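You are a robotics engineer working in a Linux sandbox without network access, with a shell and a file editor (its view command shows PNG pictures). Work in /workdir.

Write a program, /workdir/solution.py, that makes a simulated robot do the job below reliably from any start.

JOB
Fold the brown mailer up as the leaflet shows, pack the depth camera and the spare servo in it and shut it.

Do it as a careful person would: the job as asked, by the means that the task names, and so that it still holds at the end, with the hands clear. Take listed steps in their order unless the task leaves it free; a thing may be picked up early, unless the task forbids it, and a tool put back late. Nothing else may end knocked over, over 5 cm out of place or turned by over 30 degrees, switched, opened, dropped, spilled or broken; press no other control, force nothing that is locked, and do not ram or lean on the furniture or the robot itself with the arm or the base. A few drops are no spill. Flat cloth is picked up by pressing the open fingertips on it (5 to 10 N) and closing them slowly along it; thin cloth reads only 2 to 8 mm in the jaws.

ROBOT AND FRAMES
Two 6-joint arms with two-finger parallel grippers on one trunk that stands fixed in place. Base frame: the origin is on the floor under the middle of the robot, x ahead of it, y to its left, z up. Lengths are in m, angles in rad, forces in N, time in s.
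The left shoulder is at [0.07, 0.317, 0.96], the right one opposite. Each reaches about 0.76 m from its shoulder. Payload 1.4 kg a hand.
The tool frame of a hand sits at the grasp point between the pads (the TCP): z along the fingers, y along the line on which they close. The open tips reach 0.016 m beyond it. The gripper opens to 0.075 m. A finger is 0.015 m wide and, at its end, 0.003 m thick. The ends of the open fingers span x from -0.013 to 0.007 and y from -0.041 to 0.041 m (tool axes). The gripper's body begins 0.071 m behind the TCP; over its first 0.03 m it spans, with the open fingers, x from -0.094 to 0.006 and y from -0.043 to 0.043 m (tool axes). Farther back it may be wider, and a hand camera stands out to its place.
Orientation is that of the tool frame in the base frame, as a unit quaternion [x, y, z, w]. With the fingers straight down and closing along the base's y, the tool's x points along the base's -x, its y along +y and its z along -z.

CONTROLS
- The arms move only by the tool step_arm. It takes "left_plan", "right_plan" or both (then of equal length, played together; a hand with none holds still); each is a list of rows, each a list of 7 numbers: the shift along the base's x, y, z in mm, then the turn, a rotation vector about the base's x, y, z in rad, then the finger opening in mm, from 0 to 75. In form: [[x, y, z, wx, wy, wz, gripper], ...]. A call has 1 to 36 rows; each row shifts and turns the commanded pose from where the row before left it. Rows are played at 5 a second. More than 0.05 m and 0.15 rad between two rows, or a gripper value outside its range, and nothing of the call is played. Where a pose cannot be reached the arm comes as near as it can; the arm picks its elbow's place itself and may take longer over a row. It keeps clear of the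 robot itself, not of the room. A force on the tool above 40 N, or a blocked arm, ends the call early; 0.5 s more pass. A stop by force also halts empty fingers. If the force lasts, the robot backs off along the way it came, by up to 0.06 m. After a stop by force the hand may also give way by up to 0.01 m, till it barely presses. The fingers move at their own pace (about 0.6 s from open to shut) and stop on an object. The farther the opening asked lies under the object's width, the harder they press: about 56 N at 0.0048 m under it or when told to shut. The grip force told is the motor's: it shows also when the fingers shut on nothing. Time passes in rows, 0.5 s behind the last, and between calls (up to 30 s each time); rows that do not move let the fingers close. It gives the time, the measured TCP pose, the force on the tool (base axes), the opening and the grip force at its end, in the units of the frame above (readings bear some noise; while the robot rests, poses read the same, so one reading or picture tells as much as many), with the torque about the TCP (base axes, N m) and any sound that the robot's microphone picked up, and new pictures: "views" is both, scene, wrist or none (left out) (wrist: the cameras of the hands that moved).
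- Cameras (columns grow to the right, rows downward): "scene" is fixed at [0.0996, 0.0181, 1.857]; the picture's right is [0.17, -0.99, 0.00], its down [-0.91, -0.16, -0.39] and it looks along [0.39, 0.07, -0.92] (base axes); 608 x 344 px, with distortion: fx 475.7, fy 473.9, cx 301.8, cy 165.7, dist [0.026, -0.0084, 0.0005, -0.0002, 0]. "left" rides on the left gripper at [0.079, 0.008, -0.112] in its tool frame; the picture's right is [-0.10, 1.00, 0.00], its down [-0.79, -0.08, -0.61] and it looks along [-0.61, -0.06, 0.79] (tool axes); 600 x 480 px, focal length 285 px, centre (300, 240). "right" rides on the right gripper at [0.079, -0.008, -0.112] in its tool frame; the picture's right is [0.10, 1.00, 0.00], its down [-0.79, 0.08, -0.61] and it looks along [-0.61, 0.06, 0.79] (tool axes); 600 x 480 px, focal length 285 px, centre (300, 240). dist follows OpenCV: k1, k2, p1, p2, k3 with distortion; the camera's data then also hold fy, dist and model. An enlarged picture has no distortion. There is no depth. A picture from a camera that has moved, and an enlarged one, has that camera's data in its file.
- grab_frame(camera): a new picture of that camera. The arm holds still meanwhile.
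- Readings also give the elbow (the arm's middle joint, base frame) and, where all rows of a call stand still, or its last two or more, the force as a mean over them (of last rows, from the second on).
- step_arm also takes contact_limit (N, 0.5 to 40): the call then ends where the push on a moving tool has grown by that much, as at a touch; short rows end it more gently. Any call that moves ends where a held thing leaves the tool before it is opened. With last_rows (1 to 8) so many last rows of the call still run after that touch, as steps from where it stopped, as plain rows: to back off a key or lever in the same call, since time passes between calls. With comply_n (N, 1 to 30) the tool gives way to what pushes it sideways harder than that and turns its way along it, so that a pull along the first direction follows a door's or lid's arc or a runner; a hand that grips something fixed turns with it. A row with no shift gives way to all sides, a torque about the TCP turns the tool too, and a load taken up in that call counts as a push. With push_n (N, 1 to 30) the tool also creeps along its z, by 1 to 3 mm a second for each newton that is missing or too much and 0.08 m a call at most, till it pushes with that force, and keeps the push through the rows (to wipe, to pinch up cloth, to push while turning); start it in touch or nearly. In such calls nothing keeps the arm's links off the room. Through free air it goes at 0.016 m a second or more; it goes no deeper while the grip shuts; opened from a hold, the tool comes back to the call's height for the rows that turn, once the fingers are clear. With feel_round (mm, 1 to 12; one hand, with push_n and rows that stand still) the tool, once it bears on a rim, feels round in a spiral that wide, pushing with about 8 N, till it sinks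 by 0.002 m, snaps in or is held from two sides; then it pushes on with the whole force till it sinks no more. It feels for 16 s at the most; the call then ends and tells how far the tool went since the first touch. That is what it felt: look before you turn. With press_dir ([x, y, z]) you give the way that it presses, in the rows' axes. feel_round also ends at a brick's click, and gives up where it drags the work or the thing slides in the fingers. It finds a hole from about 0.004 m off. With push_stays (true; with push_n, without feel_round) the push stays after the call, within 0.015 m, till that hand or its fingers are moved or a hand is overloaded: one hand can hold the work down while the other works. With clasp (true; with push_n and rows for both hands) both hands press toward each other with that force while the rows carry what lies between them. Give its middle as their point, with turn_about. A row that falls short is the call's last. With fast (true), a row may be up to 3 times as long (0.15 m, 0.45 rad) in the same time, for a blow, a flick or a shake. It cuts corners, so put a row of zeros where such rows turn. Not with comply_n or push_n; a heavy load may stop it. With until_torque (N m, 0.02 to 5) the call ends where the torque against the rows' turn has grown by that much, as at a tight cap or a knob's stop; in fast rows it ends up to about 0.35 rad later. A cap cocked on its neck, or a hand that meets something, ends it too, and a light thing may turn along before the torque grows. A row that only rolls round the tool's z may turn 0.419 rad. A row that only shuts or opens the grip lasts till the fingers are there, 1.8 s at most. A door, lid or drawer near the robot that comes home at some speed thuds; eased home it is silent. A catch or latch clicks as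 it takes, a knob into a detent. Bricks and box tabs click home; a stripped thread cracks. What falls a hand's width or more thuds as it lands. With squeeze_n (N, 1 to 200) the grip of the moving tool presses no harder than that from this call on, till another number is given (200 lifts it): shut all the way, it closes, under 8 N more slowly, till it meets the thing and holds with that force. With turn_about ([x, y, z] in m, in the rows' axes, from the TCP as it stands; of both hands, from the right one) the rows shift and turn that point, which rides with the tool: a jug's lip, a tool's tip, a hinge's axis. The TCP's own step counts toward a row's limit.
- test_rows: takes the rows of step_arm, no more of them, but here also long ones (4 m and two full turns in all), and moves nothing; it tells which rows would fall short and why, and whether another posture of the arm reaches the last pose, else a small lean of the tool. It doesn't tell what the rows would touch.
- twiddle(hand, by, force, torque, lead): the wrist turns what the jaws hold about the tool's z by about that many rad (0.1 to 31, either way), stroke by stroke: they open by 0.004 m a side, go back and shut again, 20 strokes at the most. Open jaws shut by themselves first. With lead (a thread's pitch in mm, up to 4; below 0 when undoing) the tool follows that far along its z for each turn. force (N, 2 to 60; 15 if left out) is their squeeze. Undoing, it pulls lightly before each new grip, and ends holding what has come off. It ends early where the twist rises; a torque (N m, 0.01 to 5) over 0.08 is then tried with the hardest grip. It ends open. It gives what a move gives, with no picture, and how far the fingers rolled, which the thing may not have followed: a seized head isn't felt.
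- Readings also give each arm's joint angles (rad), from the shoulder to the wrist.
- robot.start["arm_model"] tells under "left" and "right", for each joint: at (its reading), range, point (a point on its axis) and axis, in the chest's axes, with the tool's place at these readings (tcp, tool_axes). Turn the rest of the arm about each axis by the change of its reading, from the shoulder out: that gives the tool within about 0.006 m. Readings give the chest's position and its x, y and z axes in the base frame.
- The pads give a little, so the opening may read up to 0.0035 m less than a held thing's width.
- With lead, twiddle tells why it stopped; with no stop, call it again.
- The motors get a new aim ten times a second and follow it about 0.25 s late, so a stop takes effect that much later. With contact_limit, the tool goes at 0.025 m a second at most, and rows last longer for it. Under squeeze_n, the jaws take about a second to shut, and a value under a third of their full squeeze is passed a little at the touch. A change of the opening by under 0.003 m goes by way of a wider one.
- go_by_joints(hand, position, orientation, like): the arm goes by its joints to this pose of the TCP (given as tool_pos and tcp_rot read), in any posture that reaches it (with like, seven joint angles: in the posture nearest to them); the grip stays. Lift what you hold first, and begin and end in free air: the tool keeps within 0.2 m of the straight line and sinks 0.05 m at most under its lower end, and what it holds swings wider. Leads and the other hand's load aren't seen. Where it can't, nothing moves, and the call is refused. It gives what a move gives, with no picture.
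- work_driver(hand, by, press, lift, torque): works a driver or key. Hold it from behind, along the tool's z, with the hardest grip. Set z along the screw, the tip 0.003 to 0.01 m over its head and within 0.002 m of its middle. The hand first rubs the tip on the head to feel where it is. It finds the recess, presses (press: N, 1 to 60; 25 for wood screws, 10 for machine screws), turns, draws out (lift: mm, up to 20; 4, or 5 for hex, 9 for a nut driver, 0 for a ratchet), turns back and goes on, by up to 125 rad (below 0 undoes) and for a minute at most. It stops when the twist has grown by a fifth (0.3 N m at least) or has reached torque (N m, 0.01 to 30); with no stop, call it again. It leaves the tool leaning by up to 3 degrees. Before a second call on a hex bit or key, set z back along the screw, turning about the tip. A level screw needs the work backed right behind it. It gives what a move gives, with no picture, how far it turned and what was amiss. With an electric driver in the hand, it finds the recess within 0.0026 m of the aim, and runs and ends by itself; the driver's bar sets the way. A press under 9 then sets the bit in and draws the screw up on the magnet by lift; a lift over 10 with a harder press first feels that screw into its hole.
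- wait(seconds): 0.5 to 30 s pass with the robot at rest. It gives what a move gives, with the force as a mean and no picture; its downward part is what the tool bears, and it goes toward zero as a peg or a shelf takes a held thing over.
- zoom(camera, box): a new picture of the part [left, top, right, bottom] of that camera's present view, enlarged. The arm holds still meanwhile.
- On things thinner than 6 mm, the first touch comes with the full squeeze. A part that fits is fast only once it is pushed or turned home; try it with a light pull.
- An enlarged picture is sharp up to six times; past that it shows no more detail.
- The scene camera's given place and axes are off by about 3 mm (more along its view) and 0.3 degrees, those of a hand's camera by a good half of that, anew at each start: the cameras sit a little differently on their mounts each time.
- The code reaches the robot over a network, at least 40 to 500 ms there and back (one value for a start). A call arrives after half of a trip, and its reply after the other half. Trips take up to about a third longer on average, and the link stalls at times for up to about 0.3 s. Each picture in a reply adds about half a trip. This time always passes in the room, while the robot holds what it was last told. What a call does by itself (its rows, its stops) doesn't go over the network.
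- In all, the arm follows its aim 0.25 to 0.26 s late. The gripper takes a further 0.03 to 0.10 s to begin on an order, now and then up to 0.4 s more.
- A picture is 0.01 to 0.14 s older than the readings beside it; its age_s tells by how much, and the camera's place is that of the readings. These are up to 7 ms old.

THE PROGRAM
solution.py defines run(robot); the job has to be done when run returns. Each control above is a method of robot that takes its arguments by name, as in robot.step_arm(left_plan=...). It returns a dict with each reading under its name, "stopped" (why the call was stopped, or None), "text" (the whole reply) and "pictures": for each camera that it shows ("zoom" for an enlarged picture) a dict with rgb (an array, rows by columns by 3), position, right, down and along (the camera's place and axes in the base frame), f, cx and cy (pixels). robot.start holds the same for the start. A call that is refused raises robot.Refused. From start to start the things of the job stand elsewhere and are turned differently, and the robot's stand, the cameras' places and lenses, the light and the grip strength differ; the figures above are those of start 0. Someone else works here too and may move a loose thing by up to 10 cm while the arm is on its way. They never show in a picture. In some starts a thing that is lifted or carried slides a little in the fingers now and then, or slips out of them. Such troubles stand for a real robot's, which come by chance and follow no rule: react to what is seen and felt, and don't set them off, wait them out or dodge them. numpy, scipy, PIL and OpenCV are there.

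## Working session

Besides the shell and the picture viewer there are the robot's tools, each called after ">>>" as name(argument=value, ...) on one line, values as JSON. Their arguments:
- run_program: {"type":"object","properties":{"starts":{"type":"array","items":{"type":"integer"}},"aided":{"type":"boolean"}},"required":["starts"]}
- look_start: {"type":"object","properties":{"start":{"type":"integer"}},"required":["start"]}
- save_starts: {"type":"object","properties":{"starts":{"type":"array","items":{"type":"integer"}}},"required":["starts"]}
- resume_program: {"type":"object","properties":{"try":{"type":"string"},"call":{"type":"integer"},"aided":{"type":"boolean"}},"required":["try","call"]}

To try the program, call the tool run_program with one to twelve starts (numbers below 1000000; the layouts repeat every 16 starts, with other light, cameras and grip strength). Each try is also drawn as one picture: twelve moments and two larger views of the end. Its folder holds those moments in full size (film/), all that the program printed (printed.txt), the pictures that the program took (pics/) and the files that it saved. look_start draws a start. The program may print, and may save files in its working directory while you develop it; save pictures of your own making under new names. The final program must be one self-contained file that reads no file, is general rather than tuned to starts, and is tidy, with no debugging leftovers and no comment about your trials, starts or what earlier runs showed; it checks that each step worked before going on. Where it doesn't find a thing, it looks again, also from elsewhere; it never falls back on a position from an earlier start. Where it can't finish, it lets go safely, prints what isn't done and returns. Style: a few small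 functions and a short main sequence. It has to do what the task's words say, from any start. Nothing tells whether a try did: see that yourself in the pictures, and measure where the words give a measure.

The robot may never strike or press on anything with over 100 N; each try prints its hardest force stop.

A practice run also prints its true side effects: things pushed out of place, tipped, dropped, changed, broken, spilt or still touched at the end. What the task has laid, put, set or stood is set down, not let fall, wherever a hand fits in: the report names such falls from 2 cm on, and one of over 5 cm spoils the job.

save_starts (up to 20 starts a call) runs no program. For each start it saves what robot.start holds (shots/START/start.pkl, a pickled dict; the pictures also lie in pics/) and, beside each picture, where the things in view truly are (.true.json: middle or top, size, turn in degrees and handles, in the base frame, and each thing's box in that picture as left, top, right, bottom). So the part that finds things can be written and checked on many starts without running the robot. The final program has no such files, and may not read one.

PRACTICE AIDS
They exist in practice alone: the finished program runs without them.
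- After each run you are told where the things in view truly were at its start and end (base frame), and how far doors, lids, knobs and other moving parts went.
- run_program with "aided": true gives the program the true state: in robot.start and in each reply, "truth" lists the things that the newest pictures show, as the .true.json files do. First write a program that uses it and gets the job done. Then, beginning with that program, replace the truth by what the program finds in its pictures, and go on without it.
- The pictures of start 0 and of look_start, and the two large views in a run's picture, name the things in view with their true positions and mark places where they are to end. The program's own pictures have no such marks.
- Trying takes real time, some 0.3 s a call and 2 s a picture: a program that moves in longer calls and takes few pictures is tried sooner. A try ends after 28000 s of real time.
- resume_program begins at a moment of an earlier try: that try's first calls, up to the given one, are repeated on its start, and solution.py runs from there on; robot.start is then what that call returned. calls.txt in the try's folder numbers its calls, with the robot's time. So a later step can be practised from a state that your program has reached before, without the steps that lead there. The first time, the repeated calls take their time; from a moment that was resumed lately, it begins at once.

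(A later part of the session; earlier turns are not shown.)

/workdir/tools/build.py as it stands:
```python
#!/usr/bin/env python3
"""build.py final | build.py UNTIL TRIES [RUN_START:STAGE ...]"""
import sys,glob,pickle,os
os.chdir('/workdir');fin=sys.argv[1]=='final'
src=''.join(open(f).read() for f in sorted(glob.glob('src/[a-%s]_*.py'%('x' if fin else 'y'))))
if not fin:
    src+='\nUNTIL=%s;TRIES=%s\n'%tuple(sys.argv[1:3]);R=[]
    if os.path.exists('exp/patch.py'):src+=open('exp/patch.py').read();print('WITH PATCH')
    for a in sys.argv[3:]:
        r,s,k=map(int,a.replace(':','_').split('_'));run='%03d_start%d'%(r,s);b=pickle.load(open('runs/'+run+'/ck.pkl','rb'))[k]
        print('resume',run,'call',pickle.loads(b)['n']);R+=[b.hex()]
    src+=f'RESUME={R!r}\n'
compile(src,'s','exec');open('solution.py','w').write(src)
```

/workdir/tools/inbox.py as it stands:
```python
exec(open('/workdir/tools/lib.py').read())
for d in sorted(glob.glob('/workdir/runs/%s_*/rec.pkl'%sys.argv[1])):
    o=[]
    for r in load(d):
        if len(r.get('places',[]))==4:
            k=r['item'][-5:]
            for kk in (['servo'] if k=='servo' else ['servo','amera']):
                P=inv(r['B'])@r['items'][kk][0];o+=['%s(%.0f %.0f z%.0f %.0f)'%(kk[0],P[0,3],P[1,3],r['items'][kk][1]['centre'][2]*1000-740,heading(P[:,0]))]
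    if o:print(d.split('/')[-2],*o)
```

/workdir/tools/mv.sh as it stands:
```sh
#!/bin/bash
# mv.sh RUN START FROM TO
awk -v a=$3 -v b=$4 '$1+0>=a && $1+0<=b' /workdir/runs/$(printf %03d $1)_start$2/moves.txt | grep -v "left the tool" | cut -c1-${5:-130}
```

```bash
cd /workdir && python3 tools/build.py final && python3 tools/unused.py; wc -l solution.py; cp solution.py old/final_B.py; sed -n 1,520p solution.py
```

```text
1557 solution.py
"""Folds the mailer, packs the depth camera and the servo, and shuts the lid.

Lengths are in mm and angles in degrees. Poses are 4 x 4 matrices.
"""
import re
from collections import namedtuple
from contextlib import suppress
from itertools import pairwise, product

import cv2
import numpy as np
from scipy.optimize import least_squares
from scipy.spatial import cKDTree
from scipy.spatial.transform import Rotation

X, Y, Z = np.eye(3)
inv = np.linalg.inv
norm = np.linalg.norm


class Failed(Exception):
    """A step could not be done."""


# ---------------------------------------------------------------- geometry

def sin(degrees):
    return np.sin(np.radians(degrees))


def cos(degrees):
    return np.cos(np.radians(degrees))


def heading(vector):
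    return np.degrees(np.arctan2(vector[1], vector[0]))


def unit(vector):
    vector = np.asarray(vector, float)
    return vector / (norm(vector, axis=-1, keepdims=True) + 1e-12)


def pose(place=(0, 0, 0), rotation=np.eye(3)):
    result = np.eye(4)
    result[:3, :3], result[:3, 3] = rotation, place
    return result


def rotation(vector):
    """The rotation matrix of a rotation vector in degrees."""
    return cv2.Rodrigues(np.radians(np.asarray(vector, float)))[0]


def turn(axis, degrees, about=(0, 0, 0)):
    matrix = rotation(unit(axis) * degrees)
    return pose(about - matrix @ about, matrix)


def nudge(six):
    """The pose made of three shifts and a rotation vector."""
    return pose(six[:3], rotation(six[3:]))


def difference(to, start):
    """The shift and the rotation vector that lead from one pose to another."""
    spin = Rotation.from_matrix(to[:3, :3] @ start[:3, :3].T).as_rotvec(degrees=True)
    return np.r_[to[:3, 3] - start[:3, 3], spin]


def moved(start, six):
    """The reverse of difference."""
    return pose(start[:3, 3] + six[:3], rotation(six[3:]) @ start[:3, :3])


def apply(transform, points):
    return np.asarray(points, float) @ transform[:3, :3].T + transform[:3, 3]


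def axes(z, x):
    """The rotation whose z axis is z and whose x axis lies nearest to x."""
    z = unit(z)
    x = unit(x - z * (z @ x))
    return np.c_[x, np.cross(z, x), z]


# ---------------------------------------------------------------- arms

TIP = np.array([1.2, 0, 16])
WRIST = np.array([-44, 0, -166])
CAMERA_BACK = np.array([98, 0, -135])
WRIST_LINK = 74
FULL_STRETCH = 508
JOINTS = [0, 1, 3, 4, 5, 6]
LINK_MASSES = (1.3, 0.9, 0.45, 0.35, 0.6)
SAG_PER_NM = np.array([0, 0.07, 0.13, 0.35, 0.35, 0])
GIVE_PER_NM = np.array([0.17, 0.17, 0.17, 2.1, 3.2, 5.7])
# Usual size of an arm's errors: joint zeros, camera mount, arm mount.
ERROR_SPREAD = np.array([1, 1, 1, 2, 2, 2, 2, 1.5, 2, 0.2, 0.2, 0.2, 12, 12, 4, 0.6, 0.6, 0.6])


class Arm:
    """One arm: the model that the robot reports, and that model's errors as learnt from pictures."""

    def __init__(self, start, name):
        model = start["arm_model"][name]
        chest = np.array(start["chest position"]) * 1000
        self.name, self.side = name, 1 if name == "right" else -1
        self.zero = np.degrees(model["at"])[JOINTS]
        self.range = np.degrees(model["range"])[JOINTS]
        self.points = np.array(model["point"])[JOINTS] * 1000 + chest
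        self.axes = unit(np.array(model["axis"])[JOINTS])
        tool = np.array(model["tool_axes"])
        self.tool = pose(np.array(model["tcp"]) * 1000 + chest, axes(tool[2], tool[0]))
        self.error = np.zeros(len(ERROR_SPREAD))
        self.read(start)
        self.mount = inv(self.reading) @ camera_pose(start["pictures"][name])
        self.resync()
        self.grip = float(np.clip(self.opening, 0, 75))

    def read(self, reply):
        self.reading = pose(np.array(reply[self.name + "_tool_pos"]) * 1000,
                            Rotation.from_quat(reply[self.name + "_tcp_rot"]).as_matrix())
        self.joints = self.solve(self.reading, np.degrees(reply[self.name + "_joint angles"])[JOINTS])
        self.force = np.array(reply.get(self.name + "_mean force", reply[self.name + "_wrist_force"]))
        self.opening = reply[self.name + "_opening"] * 1000

    def resync(self):
        """Take the measured pose as the commanded one, which is roughly so after a stop."""
        self.command, self.aim_joints, self.aim, self.anchored = self.reading, self.joints, self.pose, False

    def chain(self, joints):
        """The tool's pose and each joint's point and axis at these joint angles."""
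        frame, points, directions = np.eye(4), [], []
        for point, axis, angle in zip(self.points, self.axes, joints - self.zero):
            points.append(apply(frame, point))
            directions.append(frame[:3, :3] @ axis)
            frame = frame @ turn(axis, angle, point)
        return frame @ self.tool, np.array(points), np.array(directions)

    def solve(self, target, joints):
        """The joint angles, near the given ones, at which the model puts the tool at the target."""
        scale = np.r_[np.full(3, np.degrees(1 / 200)), np.ones(3)]
        for _ in range(40):
            tool, points, directions = self.chain(joints)
            miss = difference(target, tool) * scale
            if abs(miss).max() < 0.005:
                break
            jacobian = np.r_[np.cross(directions, tool[:3, 3] - points).T / 200, directions.T]
            step = np.linalg.solve(jacobian.T @ jacobian + 1e-3 * np.eye(6), jacobian.T @ miss)
            joints = joints + step * min(1, 25 / abs(step).max())
        return joints

    def stretch(self, tool):
        """How far from the shoulder the forearm has to end for the tool to be there."""
        wrist = apply(tool, WRIST) - (*self.points[0, :2], self.points[1, 2])
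        outward = unit(wrist * (1, 1, 0))
        link = WRIST_LINK * unit(outward * (outward @ tool[:3, 2]) + Z * tool[2, 2])
        return norm(wrist - link - outward * norm(self.points[1, :2] - self.points[0, :2]))

    def reaches(self, tool, spare=8):
        """Whether the arm gets there with room to spare, clear of the robot and of a wall at the table's end."""
        tool = inv(self.mounting(self.error)) @ tool
        joints = self.solve(tool, self.zero)
        tips, wrist, camera = apply(tool, (TIP, WRIST, CAMERA_BACK))
        return (self.stretch(tool) < FULL_STRETCH - spare and (camera[0] > 165 + spare or camera[2] > 900 + spare)
                and max(abs(wrist[1]) + 75, abs(camera[1]) + 20) < max(540 - spare, abs(tips[1]) + 110)
                and (abs(joints - self.range.mean(1)) < np.ptp(self.range, axis=1) / 2 - spare).all())

    def within_reach(self, tool):
        """The pose, leant about its tips as far as it takes for the arm to reach it."""
        tips = apply(tool, TIP)
        for _ in range(40):
            if self.stretch(tool) < FULL_STRETCH:
                break
            tool = turn(np.cross(tips - self.points[0], Z), 1, tips) @ tool
        return tool

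    def within_range(self, joints):
        """The joint angles cut to their ranges; the tool's attitude yields, the place of its tips doesn't."""
        low, high = (self.range + (2, -2)).T
        tips = apply(self.chain(joints)[0], TIP)
        for _ in range(5):
            if (joints > high).any() or (joints < low).any():
                joints = self.solve(tip_at(tips, self.chain(joints.clip(low, high))[0][:3, :3]), joints)
        return joints.clip(low, high)

    def sag(self, joints):
        """How far the joints give under the arm's weight, which the motors don't see."""
        tool, points, directions = self.chain(joints)
        centres = [points[1:3].mean(0), points[2:4].mean(0), points[4], points[5], apply(tool, (-44, 0, -90))]
        torque = np.zeros(6)
        for link, (centre, mass) in enumerate(zip(centres, LINK_MASSES), 2):
            torque[:link] += mass * 9.81e-3 * (np.cross(Z, centre - points) * directions).sum(1)[:link]
        return torque * SAG_PER_NM

    def mounting(self, error):
        return pose(self.points[0]) @ nudge(error[12:]) @ pose(-self.points[0])

    def true_pose(self, joints, error):
        return self.mounting(error) @ self.chain(joints + error[:6] + self.sag(joints))[0]

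    def true_camera(self, joints, error):
        return self.true_pose(joints, error) @ moved(self.mount, error[6:12])

    @property
    def pose(self):
        return self.true_pose(self.joints, self.error)

    def pushing(self, target, force, finger=0):
        """The aim at which the soft joints leave the tool at the target while its tips exert a force."""
        tool, points, directions = self.chain(self.solve(target, self.aim_joints))
        torque = np.cross(directions, apply(tool, TIP + finger * Y) - points) @ force / 1000
        give = torque * (GIVE_PER_NM + SAG_PER_NM)
        return moved(target, np.r_[np.radians(give) @ np.cross(directions, tool[:3, 3] - points), give @ directions])

    def row_to(self, target, grip):
        """The step_arm row that takes the true tool from its last aim to the target."""
        tool = self.within_reach(inv(self.mounting(self.error)) @ target)
        joints = self.solve(tool, self.aim_joints) - self.error[:6]
        joints = self.within_range(joints - self.sag(joints))
        for _ in range(30):
            command = self.chain(joints)[0]
            step = difference(command, self.command)
            if norm(step[:3]) < 49 and norm(step[3:]) < 8.5:
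                break
            joints = 0.8 * joints + 0.2 * self.aim_joints
        self.command, self.aim_joints, self.aim, self.grip = command, joints, target, grip
        return [*map(float, step[:3]), *map(float, np.radians(step[3:])), float(grip)]


class Rig:
    """Both arms, their cameras and what has been learnt with them."""

    def __init__(self, robot):
        self.robot = robot
        self.left, self.right = self.arms = Arm(robot.start, "left"), Arm(robot.start, "right")
        self.heard = ""
        self.surveys = []
        self.free_strip = (0, 0)
        self.box = None

    def arm(self, side):
        return self.right if side > 0 else self.left

    def move(self, paths, speed=30, spin=7, rest=0, **options):
        """Lead the arms along their paths, side by side.

        A path is a list of poses, each alone or paired with a finger opening.
        speed and spin are the largest shift and turn of a row; rest adds rows that stand still.
        """
        rows = {arm: [] for arm in paths}
        last = {arm: (arm.aim, arm.grip) for arm in paths}
        for index in range(max(map(len, paths.values()))):
            stops = {arm: path[min(index, len(path) - 1)] for arm, path in paths.items()}
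            stops = {arm: stop if isinstance(stop, tuple) else (stop, last[arm][1]) for arm, stop in stops.items()}
            steps = {arm: difference(stops[arm][0], last[arm][0]) for arm in paths}
            count = max(int(max(norm(step[:3]) / speed, norm(step[3:]) / spin) + 0.999) or 1 for step in steps.values())
            for arm, (start, grip) in last.items():
                rows[arm] += [(moved(start, steps[arm] * part), grip + (stops[arm][1] - grip) * part)
                              for part in np.arange(1, count + 1) / count]
            last = stops
        for arm in paths:
            rows[arm] += [last[arm]] * rest
        for first in range(0, max(map(len, rows.values())), 36):
            self.play({arm: rows[arm][first:first + 36] for arm in paths}, options)

    def play(self, rows, options):
        plans = {arm.name + "_plan": [arm.row_to(*row) for row in rows[arm]] for arm in rows}
        reply = self.robot.step_arm(**plans, **options)
        self.heard += " ".join(re.findall("heard: .*", reply["text"]))
        for arm in self.arms:
            arm.read(reply)
        if reply["stopped"] or "out of reach" in reply["text"]:
            for arm in self.arms:
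                if arm in rows or f"({arm.name} hand)" in reply["text"]:
                    arm.resync()
            if not re.search("left the tool|from this posture; short by 0.0 m", reply["text"]):
                raise Failed(reply["stopped"] or "a pose is out of reach")
            done = max(int(re.search(r"row (\d+)", reply["text"])[1]) - 2, 1)
            if all(path[done:] for path in rows.values()):
                self.move({arm: rows[arm][done:] for arm in rows}, **options)

    def anchor(self, arm):
        """Command the pose outright, so that the robot counts later rows from exactly there."""
        with suppress(self.robot.Refused):
            arm.read(self.robot.go_by_joints(
                hand=arm.name, position=(arm.command[:3, 3] / 1000).tolist(),
                orientation=Rotation.from_matrix(arm.command[:3, :3]).as_quat().tolist(),
                like=np.radians(np.insert(arm.aim_joints, 2, 0)).tolist()))
            arm.anchored = True

    def look(self, arm):
        if not arm.anchored:
            self.anchor(arm)
        picture = self.robot.grab_frame(camera=arm.name)["pictures"][arm.name]
        return View(picture, arm.true_camera(arm.joints, arm.error), arm.pose)


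# ---------------------------------------------------------------- the mailer

TABLE = 740
CARD = 3


def die_cut():
    """The panels of the flat blank: parent, a point of the crease, the way away from it, outline.

    The origin is the middle of the floor panel; y leads to the lid and x to the right.
    Panels that come in pairs are named (name, side), with side -1 for left and 1 for right.
    """
    def both(half):
        return half + [(-x, y) for x, y in half[::-1] if x]

    panels = {
        "floor": (None, None, None, both([(83.3, -51.5), (83.3, 51.5)])),
        "front": ("floor", -51.5 * Y, -Y, both([(0, -101), (6, -103), (10.5, -111.8), (80, -111.8), (80, -51.5)])),
        "back": ("floor", 51.5 * Y, Y, both([(80, 51.5), (80, 112.5)])),
        "lid": ("back", 112.5 * Y, Y, both([(72.5, 112.5), (72.5, 212.9)])),
        "flap": ("lid", 212.9 * Y, Y,
                 both([(67.2, 212.9), (67.2, 244), (66, 251.5), (61.3, 258.7), (54, 264), (45, 266)])),
    }
    ear = [(80, 54.5), (122.5, 54.5), (126.5, 58.5), (126.5, 94), (102, 108.5), (80, 110)]
    pairs = {
        "front ear": ("front", 80, [(x, -y) for x, y in ear[::-1]]),
        "back ear": ("back", 80, ear),
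        "outer": ("floor", 83.3, [(83.3, -52.7), (144.2, -52.7), (144.2, 52.7), (83.3, 52.7)]),
        "top": ("outer", 144.2, [(144.2, -48.6), (151, -48.3), (151, 48.3), (144.2, 48.6)]),
        "inner": ("top", 151, [(151, -48.3), (209, -45.3), (209, -10), (212, -9), (212, 9), (209, 10),
                               (209, 45.3), (151, 48.3)]),
        "wing": ("lid", 71.7, [(72.5, 115), (80, 116), (87, 119), (97, 125), (107.5, 135), (116, 145.5),
                               (123.3, 157), (123.3, 186.5), (72.5, 204.5)]),
    }
    for side in (-1, 1):
        for name, (parent, crease, outline) in pairs.items():
            panels[name, side] = (parent if parent in panels else (parent, side), side * crease * X, side * X,
                                  [(side * x, y) for x, y in outline][::side])
    return panels


PANELS = die_cut()
HINGED = [name for name in PANELS if name != "floor"]
SPINE = ["front", "back", "lid", "flap"]
CORNERS = {name: np.array([(x, y, CARD / 2) for x, y in panel[3]]) for name, panel in PANELS.items()}
MAP_ORIGIN = np.array([-220, -120])


def panel_maps():
    """For each panel a map of the flat blank, two pixels to the mm, that marks where it lies."""
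    maps = np.zeros((len(PANELS), 800, 880), np.uint8)
    for image, (_, _, _, outline) in zip(maps, PANELS.values()):
        cv2.fillPoly(image, [np.round((np.array(outline) - MAP_ORIGIN) * 2).astype(np.int32)], 1)
    return maps.astype(bool)


def rim_points():
    """Points along all panels' outlines: the panel's number, the point, the way along the outline."""
    rim = []
    for number, (_, _, _, outline) in enumerate(PANELS.values()):
        corners = np.c_[outline, np.zeros(len(outline))]
        for start, end in zip(corners, np.roll(corners, -1, 0)):
            length, along = norm(end - start), unit(end - start)
            if length > 11:
                rim += [(number, start + along * way, along)
                        for way in np.linspace(2.5, length - 2.5, int(length / 4))]
    return [np.array(column) for column in zip(*rim)]


PANEL_MAPS = panel_maps()
RIM_PANEL, RIM_POINT, RIM_ALONG = rim_points()
RIM_OUTWARD = np.cross(RIM_ALONG, Z)


class Mailer:
    """Where the mailer lies and how far each panel is folded."""

    def __init__(self, place, folds=()):
        self.pose = place
        self.folds = {**dict.fromkeys(HINGED, 0.0), **dict(folds)}

    def folded(self, folds):
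        return Mailer(self.pose, {**self.folds, **folds})

    def mirrored(self, side):
        """The mailer with the folds of the given side on its right."""
        return self.folded({(name[0], name[1] * side): fold
                            for name, fold in self.folds.items() if isinstance(name, tuple)})

    def place(self, tool, side=1):
        """A tool pose in the mailer's frame, meant for its right side, as it is in the room for the given side."""
        return self.pose @ np.diag([side, 1, 1, 1]) @ tool @ np.diag([1, side, 1, 1])

    def frames(self):
        """For each panel, the pose that takes points of the flat blank to where they are now."""
        frames = {"floor": self.pose}
        for name in HINGED:
            parent, crease, away, _ = PANELS[name]
            frames[name] = frames[parent] @ turn((away[1], -away[0], 0), self.folds[name], crease + Z * CARD / 2)
        return frames

    def solids(self):
        """The corners of each panel."""
        return [apply(frame, CORNERS[name]) for name, frame in self.frames().items()]

    def middle(self):
        """The point on the table around which the card is spread."""
        return apply(self.pose, 40 * cos(self.folds["back"]) * Y)


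def first_hit(frames, origin, rays, faces=(0, CARD)):
    """The number of the panel that each ray meets first, or -1, and how far along the ray that is."""
    start = np.einsum("pi,pij->pj", origin - frames[:, :3, 3], frames[:, :3, :3]).T[..., None]
    along = np.moveaxis(frames[:, :3, :3], 2, 0) @ rays.T
    distances = []
    for face in faces:
        distance = (face - start[2]) / (along[2] + 1e-12)
        column, row = (np.clip((start[axis] + along[axis] * distance - MAP_ORIGIN[axis]) * 2 + 0.5, 0, last).astype(int)
                       for axis, last in enumerate((879, 799)))
        met = PANEL_MAPS[np.arange(len(frames))[:, None], row, column] & (distance > 0)
        distances.append(np.where(met, distance, np.inf))
    distances = np.min(distances, 0)
    nearest = distances.min(0)
    return np.where(nearest < np.inf, distances.argmin(0), -1), nearest


# ---------------------------------------------------------------- seeing

def block(low, high):
    """The corners of a cuboid."""
    return np.array(list(product(*zip(low, high))), float)


FINGER = np.array([(9, 34, 19), (-7, 34, 19), (9, 43, 19), (-60, 34, -35), (9, 34, -70), (9, 62, -48), (9, 64, -74)])
OPEN_HAND = [FINGER, FINGER * (1, -1, 1), block((-90, -54, -110), (8, 54, -61))]


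def camera_pose(picture):
    return pose(np.array(picture["position"]) * 1000, axes(picture["along"], np.array(picture["right"])))


def sample(image, pixels):
    pixels = pixels.astype(np.float32)
    return cv2.remap(image, pixels[..., 0], pixels[..., 1], cv2.INTER_LINEAR)


class View:
    """A picture from an open hand. warmth is about 1 on card, -1 on the table and 0 on grey."""

    def __init__(self, picture, place, tool):
        self.pose = place
        self.focal = np.array([picture["f"], picture.get("fy", picture["f"])])
        self.centre = np.array([picture["cx"], picture["cy"]]) - 0.5
        self.bend = np.array(picture.get("dist", (0, 0)))[:2]
        self.rgb = cv2.GaussianBlur(picture["rgb"].astype(np.float32), (0, 0), 0.7)
        self.clear = 1 - self.mask([apply(tool, part) for part in OPEN_HAND])
        red, green, blue = cv2.split(cv2.GaussianBlur(self.rgb, (0, 0), 0.8))
        hue = (red - blue) / (red + blue + 20)
        cold = np.median(np.r_[hue[hue < -0.09], np.full(2000, -0.17)])
        warm = np.median(np.r_[hue[hue > cold + 0.27], np.full(2000, cold + 0.35)])
        self.warmth = (2 * (hue - cold) / min(warm - cold, 0.38) - 1).astype(np.float32)
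        self.card = np.clip(3 * (self.warmth - 0.45), -1, 1) * self.clear
        self.purple = np.clip(10 * (red + blue - 2 * green) / (red + blue + 20) - 1.2, -1, 1) * self.clear
        self.light = green / np.median(np.r_[green[hue < -0.09], 130])
        dark = np.minimum(3 - 10 * self.light, 2.2 - 4 * self.warmth)
        self.foreign = np.maximum(np.maximum(2.2 - 4 * abs(self.warmth), dark).clip(-1, 1) * self.clear, self.purple)
        down, across = np.gradient(np.log(self.rgb[..., 0] + 20))
        self.grain = cv2.GaussianBlur(np.dstack([across ** 2 - down ** 2, 2 * across * down, self.clear]), (0, 0), 1.3)

    def project(self, points, place=None):
        local = apply(inv(self.pose if place is None else place), points)
        flat = local[..., :2] / np.maximum(local[..., 2:], 10)
        square = np.minimum((flat ** 2).sum(-1, keepdims=True), 1)
        return flat * (1 + self.bend[0] * square + self.bend[1] * square ** 2) * self.focal + self.centre

    def rays(self, pixels):
        flat = (np.asarray(pixels, float) - self.centre) / self.focal
        square = np.minimum((flat ** 2).sum(-1, keepdims=True), 1)
        flat = flat / (1 + self.bend[0] * square + self.bend[1] * square ** 2)
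        return unit(np.concatenate([flat, np.ones_like(square)], -1) @ self.pose[:3, :3].T)

    def on_table(self, pixels):
        rays, eye = self.rays(pixels), self.pose[:3, 3]
        return eye + rays * (TABLE - eye[2]) / np.minimum(rays[..., 2:], -0.01)

    def mask(self, solids, place=None):
        """The pixels that convex solids cover, each given by its corners."""
        mask = np.zeros(self.rgb.shape[:2], np.uint8)
        corners = np.round(self.project(np.concatenate(solids), place) * 8).astype(np.int32)
        for part in np.split(corners, np.cumsum([len(solid) for solid in solids[:-1]], dtype=int)):
            cv2.fillConvexPoly(mask, cv2.convexHull(part), 1, shift=3)
        return mask

    def covered(self, layer, solids, place=None):
        mask = self.mask(solids, place)
        return cv2.mean(layer, mask)[0] * cv2.countNonZero(mask)

    def rim_support(self, frames):
        """How much of the panels' visible rims lies on edges in the picture, less how much doesn't, in pixels."""
        eye, own = self.pose[:3, 3], frames[RIM_PANEL]
        points = np.einsum("nij,nj->ni", own[:, :3, :3], RIM_POINT + Z * CARD / 2) + own[:, :3, 3]
        visible = first_hit(frames, eye, points - eye, [CARD / 2])[1] > 0.985
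        pixel = self.project(points[visible])
        along = np.einsum("nij,nj->ni", own[visible, :3, :3], RIM_ALONG[visible])
        across, down = unit(self.project(points[visible] + along) - pixel).T
        straight, slant, clear = sample(self.grain, pixel[None])[0].T
        strength = np.sqrt(np.maximum(straight * (down ** 2 - across ** 2) - slant * 2 * across * down, 0))
        pairs = cKDTree(pixel).query_pairs(8, output_type="ndarray")
        overlap = 1 - norm(pixel[pairs[:, 0]] - pixel[pairs[:, 1]], axis=1) / 8
        crowd = 1 + np.bincount(pairs.ravel(), overlap.repeat(2), len(pixel))
        return (8 * clear / crowd * (strength / (strength + 0.015) - 0.4)).sum()

    def misfit(self, layer, solids):
        """The share of pixels, just inside or just outside the solids' outline, that belie it."""
        mask = self.mask(solids)
        grown, shrunk = ([change(mask, np.ones((size, size))) for size in (5, 15)]
                         for change in (cv2.dilate, cv2.erode))
        inside, outside = layer[shrunk[0] > shrunk[1]], layer[grown[1] > grown[0]]
        return max(((band < -0.5).sum() + 3) / (np.count_nonzero(band) + 3) for band in (inside, -outside))
```

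```bash
cd /workdir && python3 tools/inbox.py 071; bash tools/mv.sh 71 117 450 472
```

```text
071_start106 s(-26 31 z13 89) s(-27 29 z13 88) a(14 -18 z12 1)
071_start109 s(-24 30 z13 89) s(-24 28 z13 89) a(14 -16 z12 1)
071_start112 s(-28 29 z13 90) s(-28 29 z13 89) a(13 -16 z12 0)
071_start113 s(-25 30 z13 89) s(-26 28 z13 89) a(13 -16 z12 1)
071_start114 s(-25 31 z13 90) s(-27 27 z13 89) a(13 -17 z12 180)
071_start115 s(-25 30 z13 90) s(-26 28 z13 89) a(12 -15 z12 1)
071_start116 s(-26 31 z13 90) s(-27 27 z13 89) a(12 -17 z12 0)
071_start117 s(-26 30 z13 90) s(-26 29 z13 90) a(17 -15 z12 0)
071_start118 s(-27 30 z13 91) s(-27 28 z13 91) a(12 -16 z12 0)
071_start119 s(-26 30 z13 91) s(-27 27 z13 90) a(14 -17 z12 180)
071_start120 s(-25 29 z13 89) s(-27 28 z13 89) a(14 -16 z12 1)
071_start121 s(-27 29 z13 92) s(-28 26 z13 92) a(17 -14 z12 180)
450   depth camera (402 -0 -129)e(-5 3 0)
451 lies_insi r(136 -45 145)
452 _ l(-136 -259 239)
452 == 13 pack the depth camera t=1131
453 take r(90 57 195)g50.7
454 take r(29 55 146)g50.7
455 take r(27 49 146)g2.4 d(1 5 1) flap=3
456 carry r(19 47 151)F(-2 -7 -1)g2.4 d(28 -52 54) tilt2 lid=4
457 carry r(20 50 148)g2.4 d(1 -9 1) tilt1
458 fold_wing l(-167 93 157)F(-2 -7 -0)
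459 fold_wing l(-128 63 119)F(3 7 -1)
460 fold_wing l(-114 13 120) Lw=1
461 fold_wing l(-77 1 120)
462 fold_wing l(-44 23 120)
463 insist l(-44 26 121)
464 insist l(-44 26 121)
465 insist l(-43 25 121)
466 fold_wing l(-161 1 159)
467 let_go r(21 51 147)g50.3 flap=9
468 let_go r(73 53 190)F(-2 -7 -1)g50.3
469 observe l(-184 62 195) r(172 -69 196)
471  see (378 -45 -72) e(-4 0 1) mf0.00 Lw=-3/1
471 AGAIN fold the lid's wings
472 take r(91 55 198)F(-3 -8 -3)g50.0
```

```bash
cd /workdir && sed -n 520,1060p solution.py
```

```text
def climb(score, steps, levels=4):
    """The highest score, and the change that gives it, found from no change in steps that halve."""
    change = np.zeros(len(steps[0]))
    best = score(change)
    for level in range(levels):
        before = None
        while best != before:
            before = best
            for step in np.r_[steps, -steps] / 2 ** level:
                while (value := score(change + step)) > best:
                    best, change = value, change + step
    return best, change


def slid(place, change):
    """A pose shifted over the table and turned about the vertical."""
    return moved(place, np.array([change[0], change[1], 0, 0, 0, change[2]]))


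def settle(score, places, step):
    """The pose with the highest score that can be reached from any of the places."""
    tries = [(*climb(lambda change: score(slid(place, change)), np.diag((step, step, 8))), place) for place in places]
    _, change, place = max(tries, key=lambda result: result[0])
    return slid(place, change)


class Outline:
    """Those points of the mailer's rims that have no card behind them, and where a picture has them."""

    def __init__(self, view, mailer, reach):
        self.view, eye = view, view.pose[:3, 3]
        frames = np.array(list(mailer.frames().values()))
        upper = np.array([apply(inv(frame), eye)[2] > CARD / 2 for frame in frames])
        self.panel, self.point = RIM_PANEL, RIM_POINT + np.outer(upper[RIM_PANEL], Z * CARD)
        pixel = view.project(self.places(frames))
        along = unit(view.project(self.places(frames, RIM_ALONG)) - pixel)
        normal = np.c_[along[:, 1], -along[:, 0]]
        normal *= np.sign(((view.project(self.places(frames, RIM_OUTWARD)) - pixel) * normal).sum(1))[:, None]
        other_face = view.project(self.places(frames, np.outer(1 - 2 * upper[RIM_PANEL], Z * CARD)))
        cut = np.clip(((other_face - pixel) * normal).sum(1), 0, 15)
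        offset, kept = self.search(pixel, normal, cut, reach)
        kept &= first_hit(frames, eye, view.rays(pixel - 3 * normal))[0] == self.panel
        kept &= first_hit(frames, eye, view.rays(pixel + (cut + 5)[:, None] * normal))[0] < 0
        self.panel, self.point, self.normal = self.panel[kept], self.point[kept], normal[kept]
        self.pixel = (pixel + normal * offset[:, None])[kept]

    def places(self, frames, offset=0):
        frames = frames[self.panel]
        return np.einsum("nij,nj->ni", frames[:, :3, :3], self.point + offset) + frames[:, :3, 3]

    def search(self, pixel, normal, cut, reach):
        """Along each normal, the step from card to the background or to the dark cut edge before it."""
        view, steps = self.view, np.arange(-reach - 1, reach + 1.1, 0.5)
        line = pixel[:, None] + normal[:, None] * steps[:, None]
        beyond = line + (cut + 4)[:, None, None] * normal[:, None]
        red, _, blue = np.moveaxis(sample(view.rgb, line), -1, 0)
        lit = sample(view.rgb, line - 2.5 * normal[:, None])[..., 0] > 1.25 * sample(view.rgb, beyond)[..., 0]
        fall = -np.where((cut[:, None] > 1.5) & lit, np.gradient(red, axis=1), np.gradient(1.5 * (red - blue), axis=1))
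        fits = (sample(view.card, line - 2.5 * normal[:, None]) > 0) & (sample(view.card, beyond) < -0.5)
        best = (fall * fits)[:, 1:-1].argmax(1) + 1
        before, peak, after = (fall[np.arange(len(best)), best + shift] for shift in (-1, 0, 1))
        fine = np.clip((before - after) / np.minimum(2 * (before - 2 * peak + after), -1e-6), -1, 1)
        return steps[best] + fine / 2, (peak > 3) & fits[np.arange(len(best)), best]

    def misses(self, frames, place=None):
        return ((self.view.project(self.places(frames), place) - self.pixel) * self.normal).sum(1)


def agreement(mailer, views):
    solids = mailer.solids()
    return sum(view.covered(view.card, solids) for view in views)


def seek(mailer, views, shift=0, spin=0):
    """The mailer moved to where it covers most card, sought from starts up to a shift and a spin away."""
    def score(place):
        return agreement(Mailer(place, mailer.folds), views)

    line = np.arange(-shift, shift + 1, 50)
    places = [slid(mailer.pose, change) for change in product(line, line, np.arange(-spin, spin + 1, 20))]
    return Mailer(settle(score, sorted(places, key=score)[-6:], 16), mailer.folds)


def evidence(mailer, views):
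    frames = np.array(list(mailer.frames().values()))
    return agreement(mailer, views) + 8 * sum(view.rim_support(frames) for view in views)


# Changes of a mailer that are hard to tell from none, and so have to be tried together.
JOINT_CHANGES = [{"y": 1, "back": 0.4}, {"y": 1, "back": 0.4, "front": -1}, {"y": 1, "back": 1, "lid": -1, "front": -1},
                 {"back": 1, "lid": -1.5}, {"lid": 1, "flap": -1.5},
                 {("top", 1): 2, ("inner", 1): -2}, {("top", -1): 2, ("inner", -1): -2}]


def refine(mailer, views, expected, doubtful):
    """The mailer with its pose and folds as the pictures have them; without clear evidence, folded as expected."""
    def score(trial):
        return evidence(trial, views) - 15 * sum(abs(trial.folds[name] - expected[name]) ** 0.5 for name in expected)

    def changed(change):
        return Mailer(mailer.pose @ slid(np.eye(4), change), mailer.folds).folded(
            {name: mailer.folds[name] + more for name, more in zip(loose[3:], change[3:])})

    for name in doubtful:
        mailer = max((mailer.folded({name: angle}) for angle in [mailer.folds[name], *range(-45, 126, 5)]), key=score)
    standing = SPINE if expected["back"] > 30 else ()
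    loose = ["x", "y", "yaw", *(name for name in HINGED if name in doubtful or name in standing)]
    steps = [[step.get(name, 0) for name in loose] for step in JOINT_CHANGES if set(step) <= set(loose)]
    return changed(climb(lambda change: score(changed(change)), 3 * np.array([*np.eye(len(loose)), *steps]), 3)[1])


def interpret(mailer, views, doubtful):
    """The mailer as the pictures show it, and how badly that fits them. The search widens till it fits well."""
    anything = HINGED if mailer.folds["back"] > 30 else SPINE
    best = mailer, 1
    for shift, spin, names in ((0, 0, doubtful), (200, 180, doubtful), (0, 0, anything)):
        seen = seek(best[0], views, shift, spin)
        for scanned in ((), names, names):
            seen = refine(seen, views, mailer.folds, scanned)
        misfit = np.mean([view.misfit(view.card, seen.solids()) for view in views])
        best = min(best, (seen, misfit), key=lambda result: result[1])
        if misfit < 0.05:
            break
    return best


def locate_camera(view, blank):
    """Correct a view's pose by the blank's outline; give the matrix that weighs errors of that pose, or None."""
    start, solids, frames = view.pose, blank.solids(), np.array(list(blank.frames().values()))
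    layer = np.where(view.foreign > 0, 0, view.card)
    change = np.r_[0, 0, 0, climb(lambda spin: view.covered(layer, solids, moved(start, np.r_[0, 0, 0, spin]))
                                  - 10 * spin @ spin, 2 * np.eye(3), 3)[1]]
    for reach in (30, 15, 8, 5, 4):
        view.pose = moved(start, change)
        outline = Outline(view, blank, reach)
        if len(outline.panel) < 40:
            return None
        fit = least_squares(lambda six: np.r_[outline.misses(frames, moved(start, six)), six[:3] / 30, six[3:] / 10],
                            change, loss="cauchy", f_scale=reach / 8)
        change = fit.x
    view.pose = moved(start, change)
    covariance = inv(fit.jac.T @ fit.jac) + np.diag([0.5, 0.5, 0.5, 0.12, 0.12, 0.12]) ** 2
    return inv(np.linalg.cholesky(covariance)) if np.median(abs(fit.fun)) < 0.45 else None


def learn_errors(arms, surveys):
    """Fit the arms' errors, and where the blank lay in each survey, to all sightings of it.

    A sighting is an arm, its joint angles, its camera's pose relative to the blank and a weight matrix.
    Gives the blank's pose in the last survey, and how far each sighting in that survey is off.
    """
    def misses(values):
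        errors, changes = values[:36].reshape(2, -1), values[36:].reshape(-1, 3)
        return np.concatenate([*errors / ERROR_SPREAD] + [
            weight @ difference(arm.true_camera(joints, errors[arms.index(arm)]), slid(place, change) @ seen)
            for (place, sightings), change in zip(surveys, changes) for arm, joints, seen, weight in sightings])

    fit = least_squares(misses, np.r_[arms[0].error, arms[1].error, np.zeros(3 * len(surveys))],
                        x_scale="jac", loss="soft_l1", f_scale=2.5, ftol=1e-4)
    for arm, error in zip(arms, fit.x[:36].reshape(2, -1)):
        arm.error, arm.aim = error, arm.true_pose(arm.aim_joints, error)
    place, sightings = surveys[-1]
    return slid(place, fit.x[-3:]), norm(fit.fun.reshape(-1, 6)[-len(sightings):], axis=1)


def free_strip(views, blank):
    """How far ahead of the robot the table begins, and how far it is free from there."""
    marks = np.arange(150, 760, 5)
    places = np.array([[(x, y, TABLE) for y in range(-140, 141, 5)] for x in marks])
    bare = np.zeros(places.shape[:2])
    for view in views:
        free = (view.warmth < -0.5) | (cv2.dilate(view.mask(blank.solids()), np.ones((7, 7))) > 0)
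        bare += sample(np.float32(2 * free - 1) * view.clear, view.project(places))
    balance = np.cumsum((bare > 0).sum(1) - 3 * (bare < 0).sum(1))
    return marks[balance[marks < 450].argmin()], marks[marks > 450][balance[marks > 450].argmax()]


# ---------------------------------------------------------------- placing the hands

SIDES = (1, -1)


def facing(azimuth, tilt, roll=0):
    """Fingers tilted from straight down toward an azimuth. Without roll, the hand's camera trails."""
    ahead = np.array([cos(azimuth), sin(azimuth), 0])
    return axes(ahead * sin(tilt) - Z * cos(tilt), -ahead * cos(tilt) - Z * sin(tilt)) @ rotation(Z * roll)


def tip_at(place, attitude, finger=0):
    """The tool's pose with the middle of the tips, or a tip that far along the jaws' line, at a place."""
    return pose(place, attitude) @ pose(-TIP - finger * Y)


def touching(folds, panel, spot, attitude, gap=0):
    """The tool's pose with the shut fingertips on a panel's outer face, at a spot of the flat blank."""
    frame = Mailer(np.eye(4), folds).frames()[panel]
    corner = abs(frame[:3, 2] @ attitude) @ (5.2, 2, 0)
    return tip_at(apply(frame, (*spot, -corner - gap)), attitude)


def mirrored(tool, side):
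    """A tool pose meant for the right side, as it is for the given side."""
    return np.diag([side, 1, 1, 1]) @ tool @ np.diag([1, side, 1, 1])


def raised(tool, height):
    return pose(Z * height) @ tool


def drawn_back(tool, distance):
    return tool @ pose(-Z * distance)


def keyed(value, attitudes):
    """The attitude at a value, from a table of attitudes."""
    return facing(*(np.interp(value, list(attitudes), column) for column in zip(*attitudes.values())))


def on_panel(box, panel, angle, spot, attitude, gap=0, side=1):
    """The tool's pose on a panel folded to an angle. Paired panels are described for the right side."""
    right = (panel[0], 1) if isinstance(panel, tuple) else panel
    return box.place(touching({**box.mirrored(side).folds, right: angle}, right, spot, attitude, gap), side)


def lid_grasp(box, side):
    """The pose of the hand of that side where it grips the standing lid."""
    lid = Mailer(np.eye(4), box.folds).frames()["lid"]
    lean = rotation(X * max(0, 82 - box.folds["back"] - box.folds["lid"]))
    return box.pose @ mirrored(lid @ tip_at((56, 186, 1.5), lean @ axes((-sin(48), -cos(48), 0), X)), side)


def top_grasp(box, side, panel="lid"):
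    """The pose of the hand of that side where it grips the flap, or the lid across the flap."""
    spot, slant = ((24, 195, 1.5), 50) if panel == "lid" else ((22, 236, 1.5), 49)
    frame = Mailer(np.eye(4), box.folds).frames()[panel]
    return box.pose @ mirrored(frame @ tip_at(spot, axes((-sin(slant), -cos(slant), 0), X)), side)


def front_grasp(box, side, out=46):
    """The pose of the hand of that side where it grips the standing front wall, that far from its middle."""
    wall = Mailer(np.eye(4), box.folds).frames()["front"]
    return box.pose @ mirrored(wall @ tip_at((out, -90, 1.5), axes((-sin(33), cos(33), 0), X)), side)


def aside(arm):
    """Where a hand is out of the way and overlooks the middle of the table."""
    return tip_at((310, -arm.side * 270, TABLE + 240), facing(arm.side * 60, 22))


def beside(arm, box, offset=(0, -190, 195), azimuth=80, tilt=28, roll=0):
    """A pose beside the mailer, or as near to that as is within easy reach, described for the right hand."""
    mirror, foot = (1, arm.side, 1), np.r_[arm.points[0, :2], TABLE]
    way = (np.maximum(box.middle(), (360, -np.inf, 0)) - foot) * mirror
    swing = heading(way) - 43
    way = unit(way) * np.clip(norm(way), 400, 490) + rotation(Z * swing) @ offset
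    return tip_at(foot + way * mirror, facing(arm.side * (azimuth + swing), tilt, arm.side * roll))


# ---------------------------------------------------------------- small moves

def observe(rig, box, doubtful=()):
    """The mailer as both hands' cameras see it, starting from what is expected."""
    for offset in ((0, 0, 0), (-60, 0, 40), (30, 0, 60)):
        rig.move({arm: [(pose(offset) @ beside(arm, box), 75)] for arm in rig.arms}, rest=3)
        seen, misfit = interpret(box, [rig.look(arm) for arm in rig.arms], doubtful)
        if misfit < 0.15:
            rig.box = seen
            return seen
    raise Failed("the mailer can't be made out")


def hold_down(rig, arm, tool, force):
    rig.move({arm: [(drawn_back(tool, 95), 0), drawn_back(tool, 30), raised(tool, 5)]}, rest=1)
    rig.move({arm: [tool, arm.pushing(tool, -force * Z)]}, speed=5, rest=1)


def take(rig, arm, tool, opening=30, approach=70):
    rig.move({arm: [(drawn_back(tool, approach), opening)]}, rest=1)
    rig.move({arm: [drawn_back(tool, 12), tool]}, speed=20, rest=1)
    rig.move({arm: [(tool, 0)]}, rest=4)
    if not 1 < arm.opening < 8:
        raise Failed("the hand has missed the card")


def let_go(rig, arm, tool, opening=30, retreat=50):
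    rig.move({arm: [tool, (tool, opening)]}, speed=5, rest=2)
    rig.move({arm: [drawn_back(tool, retreat)]}, speed=20)


def insist(rig, arm, tool, rests=(1, 1, 15), along=None):
    """Make up for what the soft joints have given, if need be only along one way; then stay till the crease has set."""
    for rest in rests:
        lag = difference(tool, arm.pose)
        if along is not None:
            lag = np.r_[along * 1.3 * (along @ (apply(tool, TIP) - apply(arm.pose, TIP))), 0, 0, 0]
        rig.move({arm: [moved(arm.aim, lag * 6 / max(norm(lag[:3]), 6))]}, speed=4, rest=rest)


def carry(rig, arm, box, tool, goal):
    """Slide the gripped mailer to the goal."""
    way, grasp = difference(goal, box.pose), inv(box.pose) @ tool
    rig.move({arm: [raised(moved(box.pose, way * part) @ grasp, 5) for part in np.linspace(0, 1, 16)]}, speed=12)
    rig.move({arm: [goal @ grasp]}, speed=5)
    return Mailer(goal, box.folds)


def lower(rig, arm, tool):
    """Go slowly toward a pose, till the hand or what it holds bears on something."""
    with suppress(Failed):
        rig.move({arm: [tool]}, speed=3, rest=2, contact_limit=14)


def set_down(rig, arm, tool):
    lower(rig, arm, tool)
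    rig.move({arm: [(arm.aim, min(arm.opening + 8, 75))]}, rest=3)


def hover(rig, arm, tool, height):
    """Come to rest exactly over a pose. Gives the aim that leads straight down to it."""
    rig.move({arm: [raised(tool, height)]}, speed=10, rest=1)
    insist(rig, arm, raised(tool, height), [1])
    return raised(arm.aim, -height)


def back_off(rig):
    """Let go of whatever the hands hold or press on, and draw them out."""
    with suppress(Failed):
        rig.move({arm: [arm.pose] for arm in rig.arms}, speed=5, rest=3)
    for arm in sorted(rig.arms, key=lambda arm: 1 < arm.opening < 8):
        if arm.grip == 0 and arm.opening > 14:
            set_down(rig, arm, raised(arm.pose, TABLE + 7 - apply(arm.pose, TIP)[2]))
        opening = min(arm.opening + 20 * (1 < arm.opening < 25), 75)
        with suppress(Failed):
            rig.move({arm: [(arm.pose, opening)]}, speed=5, rest=3, squeeze_n=200)
        if arm.pose[2, 3] < TABLE + 205:
            with suppress(Failed):
                rig.move({arm: [drawn_back(arm.aim, 70), raised(drawn_back(arm.aim, 70), 30)]}, speed=12)


# ---------------------------------------------------------------- the things to pack

# An item's frame has x along the way that the hand faces it. It is gripped at hold, or up to slack nearer.
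# slot is its pose in the mailer; tilt is the hand's and site the mailer's while it is laid there.
Item = namedtuple("Item", "name side parts purple brass hold slack width slot tilt site")
SERVO = Item("servo", -1, [block((-18.5, -20, 0), (16.5, 20, 20)), block((7, -27, 1), (10, 27, 19))],
             [block((-9.5, -20, 19), (5.5, 20, 20))], [block((17, -12, 7), (22, -6, 13))],
             (-9, 0, 8), 0, 40, pose((-25, 31, CARD)) @ turn(Z, 90), 45, (410, 0, -95))
CAMERA = Item("depth camera", 1, [block((-45, -16, 0), (45, 16, 18))], [], [],
              (0, 0, 8), 30, 32, pose((13, -18, CARD + 1)) @ turn(Z, 180), 12, (438, 0, -130))
CAMERA_GLASS = block((-36, -8, 17), (36, 8, 18))
ITEMS = (SERVO, CAMERA)
SEARCH = ((390, 370), (400, 180), (230, 300), (600, 330), (580, 130), (520, 430), (720, 300), (330, 60), (220, 400))


def coloured_like(view, item, place, boxed):
    """Whether the servo's purple band is there, or else the camera's light shell and, on the table, its dark glass."""
    inside = view.mask([apply(place, part) for part in item.parts]) > 0
    if ((view.purple[inside] > 0).mean() > 0.08) != bool(item.purple):
        return False
    shell, shine = np.percentile(view.light[inside], (75, 90))
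    glass = view.light[view.mask([apply(place, CAMERA_GLASS)]) > 0]
    return bool(item.purple) or shell > 0.75 and (boxed or np.median(glass) < 0.85 * shine)


def match(view, item, places):
    """The item's pose that fits the picture best, sought from the places, or None if even that fits badly."""
    def solids(place, parts=item.parts):
        return [apply(place, part) for part in parts]

    def score(place):
        return sum(weight * view.covered(layer, solids(place, parts)) for weight, layer, parts in cues if parts)

    around = [item.parts[0] + np.sign(item.parts[0]) * (9, 9, 0)]
    cues = ((2, view.foreign, item.parts), (-1, view.foreign, around),
            (1, view.purple, item.purple), (5, view.card.clip(0), item.brass))
    place = settle(score, places, 8)
    place = settle(score, [slid(place, (0, 0, yaw)) for yaw in ((-5, 5, 175, 185) if item.purple else (-5, 5))], 4)
    inside = view.mask(solids(place)) > 0
    whole = (abs(view.project(solids(place)[0]) - view.centre) < view.centre).all() and view.clear[inside].mean() > 0.8
    boxed = place[2, 3] > TABLE + 1
    if not whole or view.misfit(view.foreign, solids(place)) > (0.4 if boxed else 0.25):
        return None
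    on_table = (view.warmth[view.mask(solids(place, around)) > inside] < -0.5).mean() > 0.45
    return place if on_table != boxed and coloured_like(view, item, place, boxed) else None


def patches(view):
    """The places of item-sized patches that are neither table nor card. Ever wider necks between them are cut."""
    for neck in (5, 11, 17):
        disc = cv2.getStructuringElement(cv2.MORPH_ELLIPSE, (neck, neck))
        parted = cv2.morphologyEx((view.foreign > 0).astype(np.uint8), cv2.MORPH_OPEN, disc)
        _, _, stats, centres = cv2.connectedComponentsWithStats(parted)
        for area, point in zip(stats[1:, cv2.CC_STAT_AREA], view.on_table(centres[1:])):
            if 600 < area * (apply(inv(view.pose), point)[2] / view.focal[0]) ** 2 < 6500:
                yield point


def spot(view, item):
    """The item's pose on the table, if the picture shows it."""
    tried = []
    for point in patches(view):
        near = point[0] > 150 and norm(point[:2] - (60, -300 * item.side)) < 760
        if near and all(norm(point - other) > 15 for other in tried):
            tried.append(point)
            place = match(view, item, [pose(point) @ turn(Z, yaw) for yaw in range(0, 360, 45)])
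            if place is not None:
                return place


def point_at(rig, side, point, distance=235, azimuth=None):
    """A view of a point on the table from the hand of that side. Far points aren't seen from close by."""
    arm = rig.arm(side)
    way = point[:2] - arm.points[0, :2]
    attitude = facing(heading(way) if azimuth is None else azimuth, np.interp(norm(way), (170, 300, 700), (-10, 8, 40)))
    tool = drawn_back(tip_at(point, attitude), np.interp(norm(way), (450, 700), (distance, 235)))
    rig.move({arm: [(tool, 75)], rig.arm(-side): [aside(rig.arm(-side))]}, rest=3)
    return rig.look(arm)


def find(rig, item):
    for x, y in SEARCH:
        place = spot(point_at(rig, item.side, np.array([x, -item.side * y, TABLE])), item)
        if place is not None:
            place = match(point_at(rig, item.side, place[:3, 3], 125), item, [place])
        if place is not None:
            backward = place[:3, 0] @ (place[:3, 3] - rig.arm(item.side).points[0]) < 0
            return place @ turn(Z, 180) if backward and not item.purple else place
    raise Failed(f"the {item.name} is nowhere to be seen")


def check_grip(arm, item):
    if arm.opening < 14:
        raise Failed(f"the {item.name} is not in the hand")


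def pick_up(rig, item, place, grasp):
    """Look at the item once more from close above, grip it and raise it a little."""
    arm = rig.arm(item.side)
    seen = match(point_at(rig, item.side, place[:3, 3], 125, heading(place @ -grasp[:, 0])), item, [place])
    if seen is None or seen[:, 0] @ place[:, 0] < cos(30) or not arm.reaches(seen @ grasp, 3):
        raise Failed(f"the {item.name} is no longer where it was")
    tool = seen @ grasp
    rig.move({arm: [(raised(tool, 45), item.width + 30)]}, rest=1)
    lower(rig, arm, hover(rig, arm, tool, 24))
    if arm.pose[2, 3] > tool[2, 3] + 7:
        raise Failed(f"the fingers don't get past the {item.name}")
    rig.move({arm: [(arm.aim, 0)]}, rest=4)
    rig.move({arm: [raised(tool, 16)]}, speed=6, rest=1)
    check_grip(arm, item)


def choose_grasp(arm, item, place, site):
    """The handiest grasp of the item within reach, and the tool's pose that sets it down at the site.

    As a last resort the jaws come askew, and turn the item as they shut.
    """
    for skew, tilts, yaw in product((0, 25, -25), ((15, 7, 30, 45, 51), (-10, -25)), (0, -15, -30, -45, -52, -59, -66)):
        for tilt, azimuth in product(tilts, (0, 180)):
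            hold = item.hold - X * cos(azimuth) * item.slack * (tilt > 50)
            grasp = tip_at(hold, facing(azimuth + skew, tilt))
            end = site @ turn(Z, yaw) @ tip_at(hold, facing(azimuth, tilt))
            if arm.reaches(place @ grasp) and arm.reaches(end):
                return grasp, end
    raise Failed(f"the {item.name} is out of reach")


def parking_place(rig, item, place, box):
    """A patch of bare table at the item's end of it, away from the mailer."""
    x, y = max(rig.free_strip[0] + 85, 380), max(402, 295 - item.side * box.middle()[1])
    points = [np.array([x + ahead, -item.side * (y + out), TABLE]) for ahead in (0, 70, 140) for out in (0, -12)]
    view = point_at(rig, item.side, points[0])
    itself = view.mask([apply(place, item.parts[0] * (1.4, 1.8, 1))])
    taken = np.maximum(view.foreign, view.card).clip(0) * (1 - itself)
    for point in points:
        if view.covered(taken, [block(point - (60, 40, 0), point + (60, 40, 0))]) < 80:
            return pose(point)
    raise Failed(f"there is no free place for the {item.name}")


def park(rig, item, place, box):
    """Carry the item, close over the table, to where it is out of the way and handy for packing."""
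    arm = rig.arm(item.side)
    grasp, end = choose_grasp(arm, item, place, parking_place(rig, item, place, box))
    pick_up(rig, item, place, grasp)
    start = arm.aim
    way = np.r_[end[:2, 3] - start[:2, 3], heading(-end[:, 0]) - heading(-start[:, 0])]
    rig.move({arm: [slid(start, way * part) for part in np.linspace(0.125, 1, 8)]}, speed=20, spin=5, rest=1)
    check_grip(arm, item)
    set_down(rig, arm, end)
    rig.move({arm: [raised(end, 30), raised(end, 130)]}, speed=20)


def in_the_way(place, box):
    return abs(place[1, 3]) < 382 or norm(place[:3, 3] - box.middle()) < 260


def put_aside(rig, box, item):
    """Park the item if it is in the way. Tells whether it was found out of the way already."""
    place = find(rig, item)
    if in_the_way(place, box):
        park(rig, item, place, box)
    return not in_the_way(place, box)


def lies_inside(rig, box, item):
    arm = rig.arm(item.side)
    over = [box.place(tip_at((x, -46, 145), facing(180, 10)), item.side) for x in (130, 35)]
    rig.move({arm: [(over[0], 75)], rig.arm(-item.side): [aside(rig.arm(-item.side))]})
    rig.move({arm: [over[1]]}, rest=3)
    place = match(rig.look(arm), item, [box.pose @ pose(item.slot[:3, 3]) @ turn(Z, yaw) for yaw in (0, 45, 90, 135)])
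    rig.move({arm: [over[0]]})
    return place is not None and (abs(apply(inv(box.pose), place[:3, 3])[:2]) < (60, 38)).all()


def pack(rig, box, item):
    """Lay the item in the mailer. Tells whether it is seen there."""
    try:
        arm, place = rig.arm(item.side), find(rig, item)
    except Failed:
        return lies_inside(rig, box, item)
    grasp = tip_at(item.hold, facing(0, item.tilt))
    if in_the_way(place, box) or not arm.reaches(place @ grasp):
        park(rig, item, place, box)
        return False
    pick_up(rig, item, place, grasp)
    end = box.pose @ item.slot @ grasp
    above = raised(drawn_back(end, 20), 62)
    outside, rim = (pose(box.pose[:3, 0] * item.side * out) @ above for out in (200, 130))
    rig.move({arm: [raised(outside, -62), rim, above]}, speed=22, spin=5, rest=1)
    check_grip(arm, item)
    set_down(rig, arm, drawn_back(hover(rig, arm, drawn_back(end, 4), 24), -4))
    rig.move({arm: [raised(above, 25)]}, speed=12)
    rig.move({arm: [raised(outside, 48)]})
    return lies_inside(rig, observe(rig, box), item)


# ---------------------------------------------------------------- laying the mailer out

# Viewpoints of the right hand: its place from the blank's middle; its azimuth, tilt and roll.
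SURVEY = [((-40, -140, 180), 138, 0, 0), ((-50, -135, 70), 148, 30, 30), ((60, -190, 80), 90, 57, 40),
```

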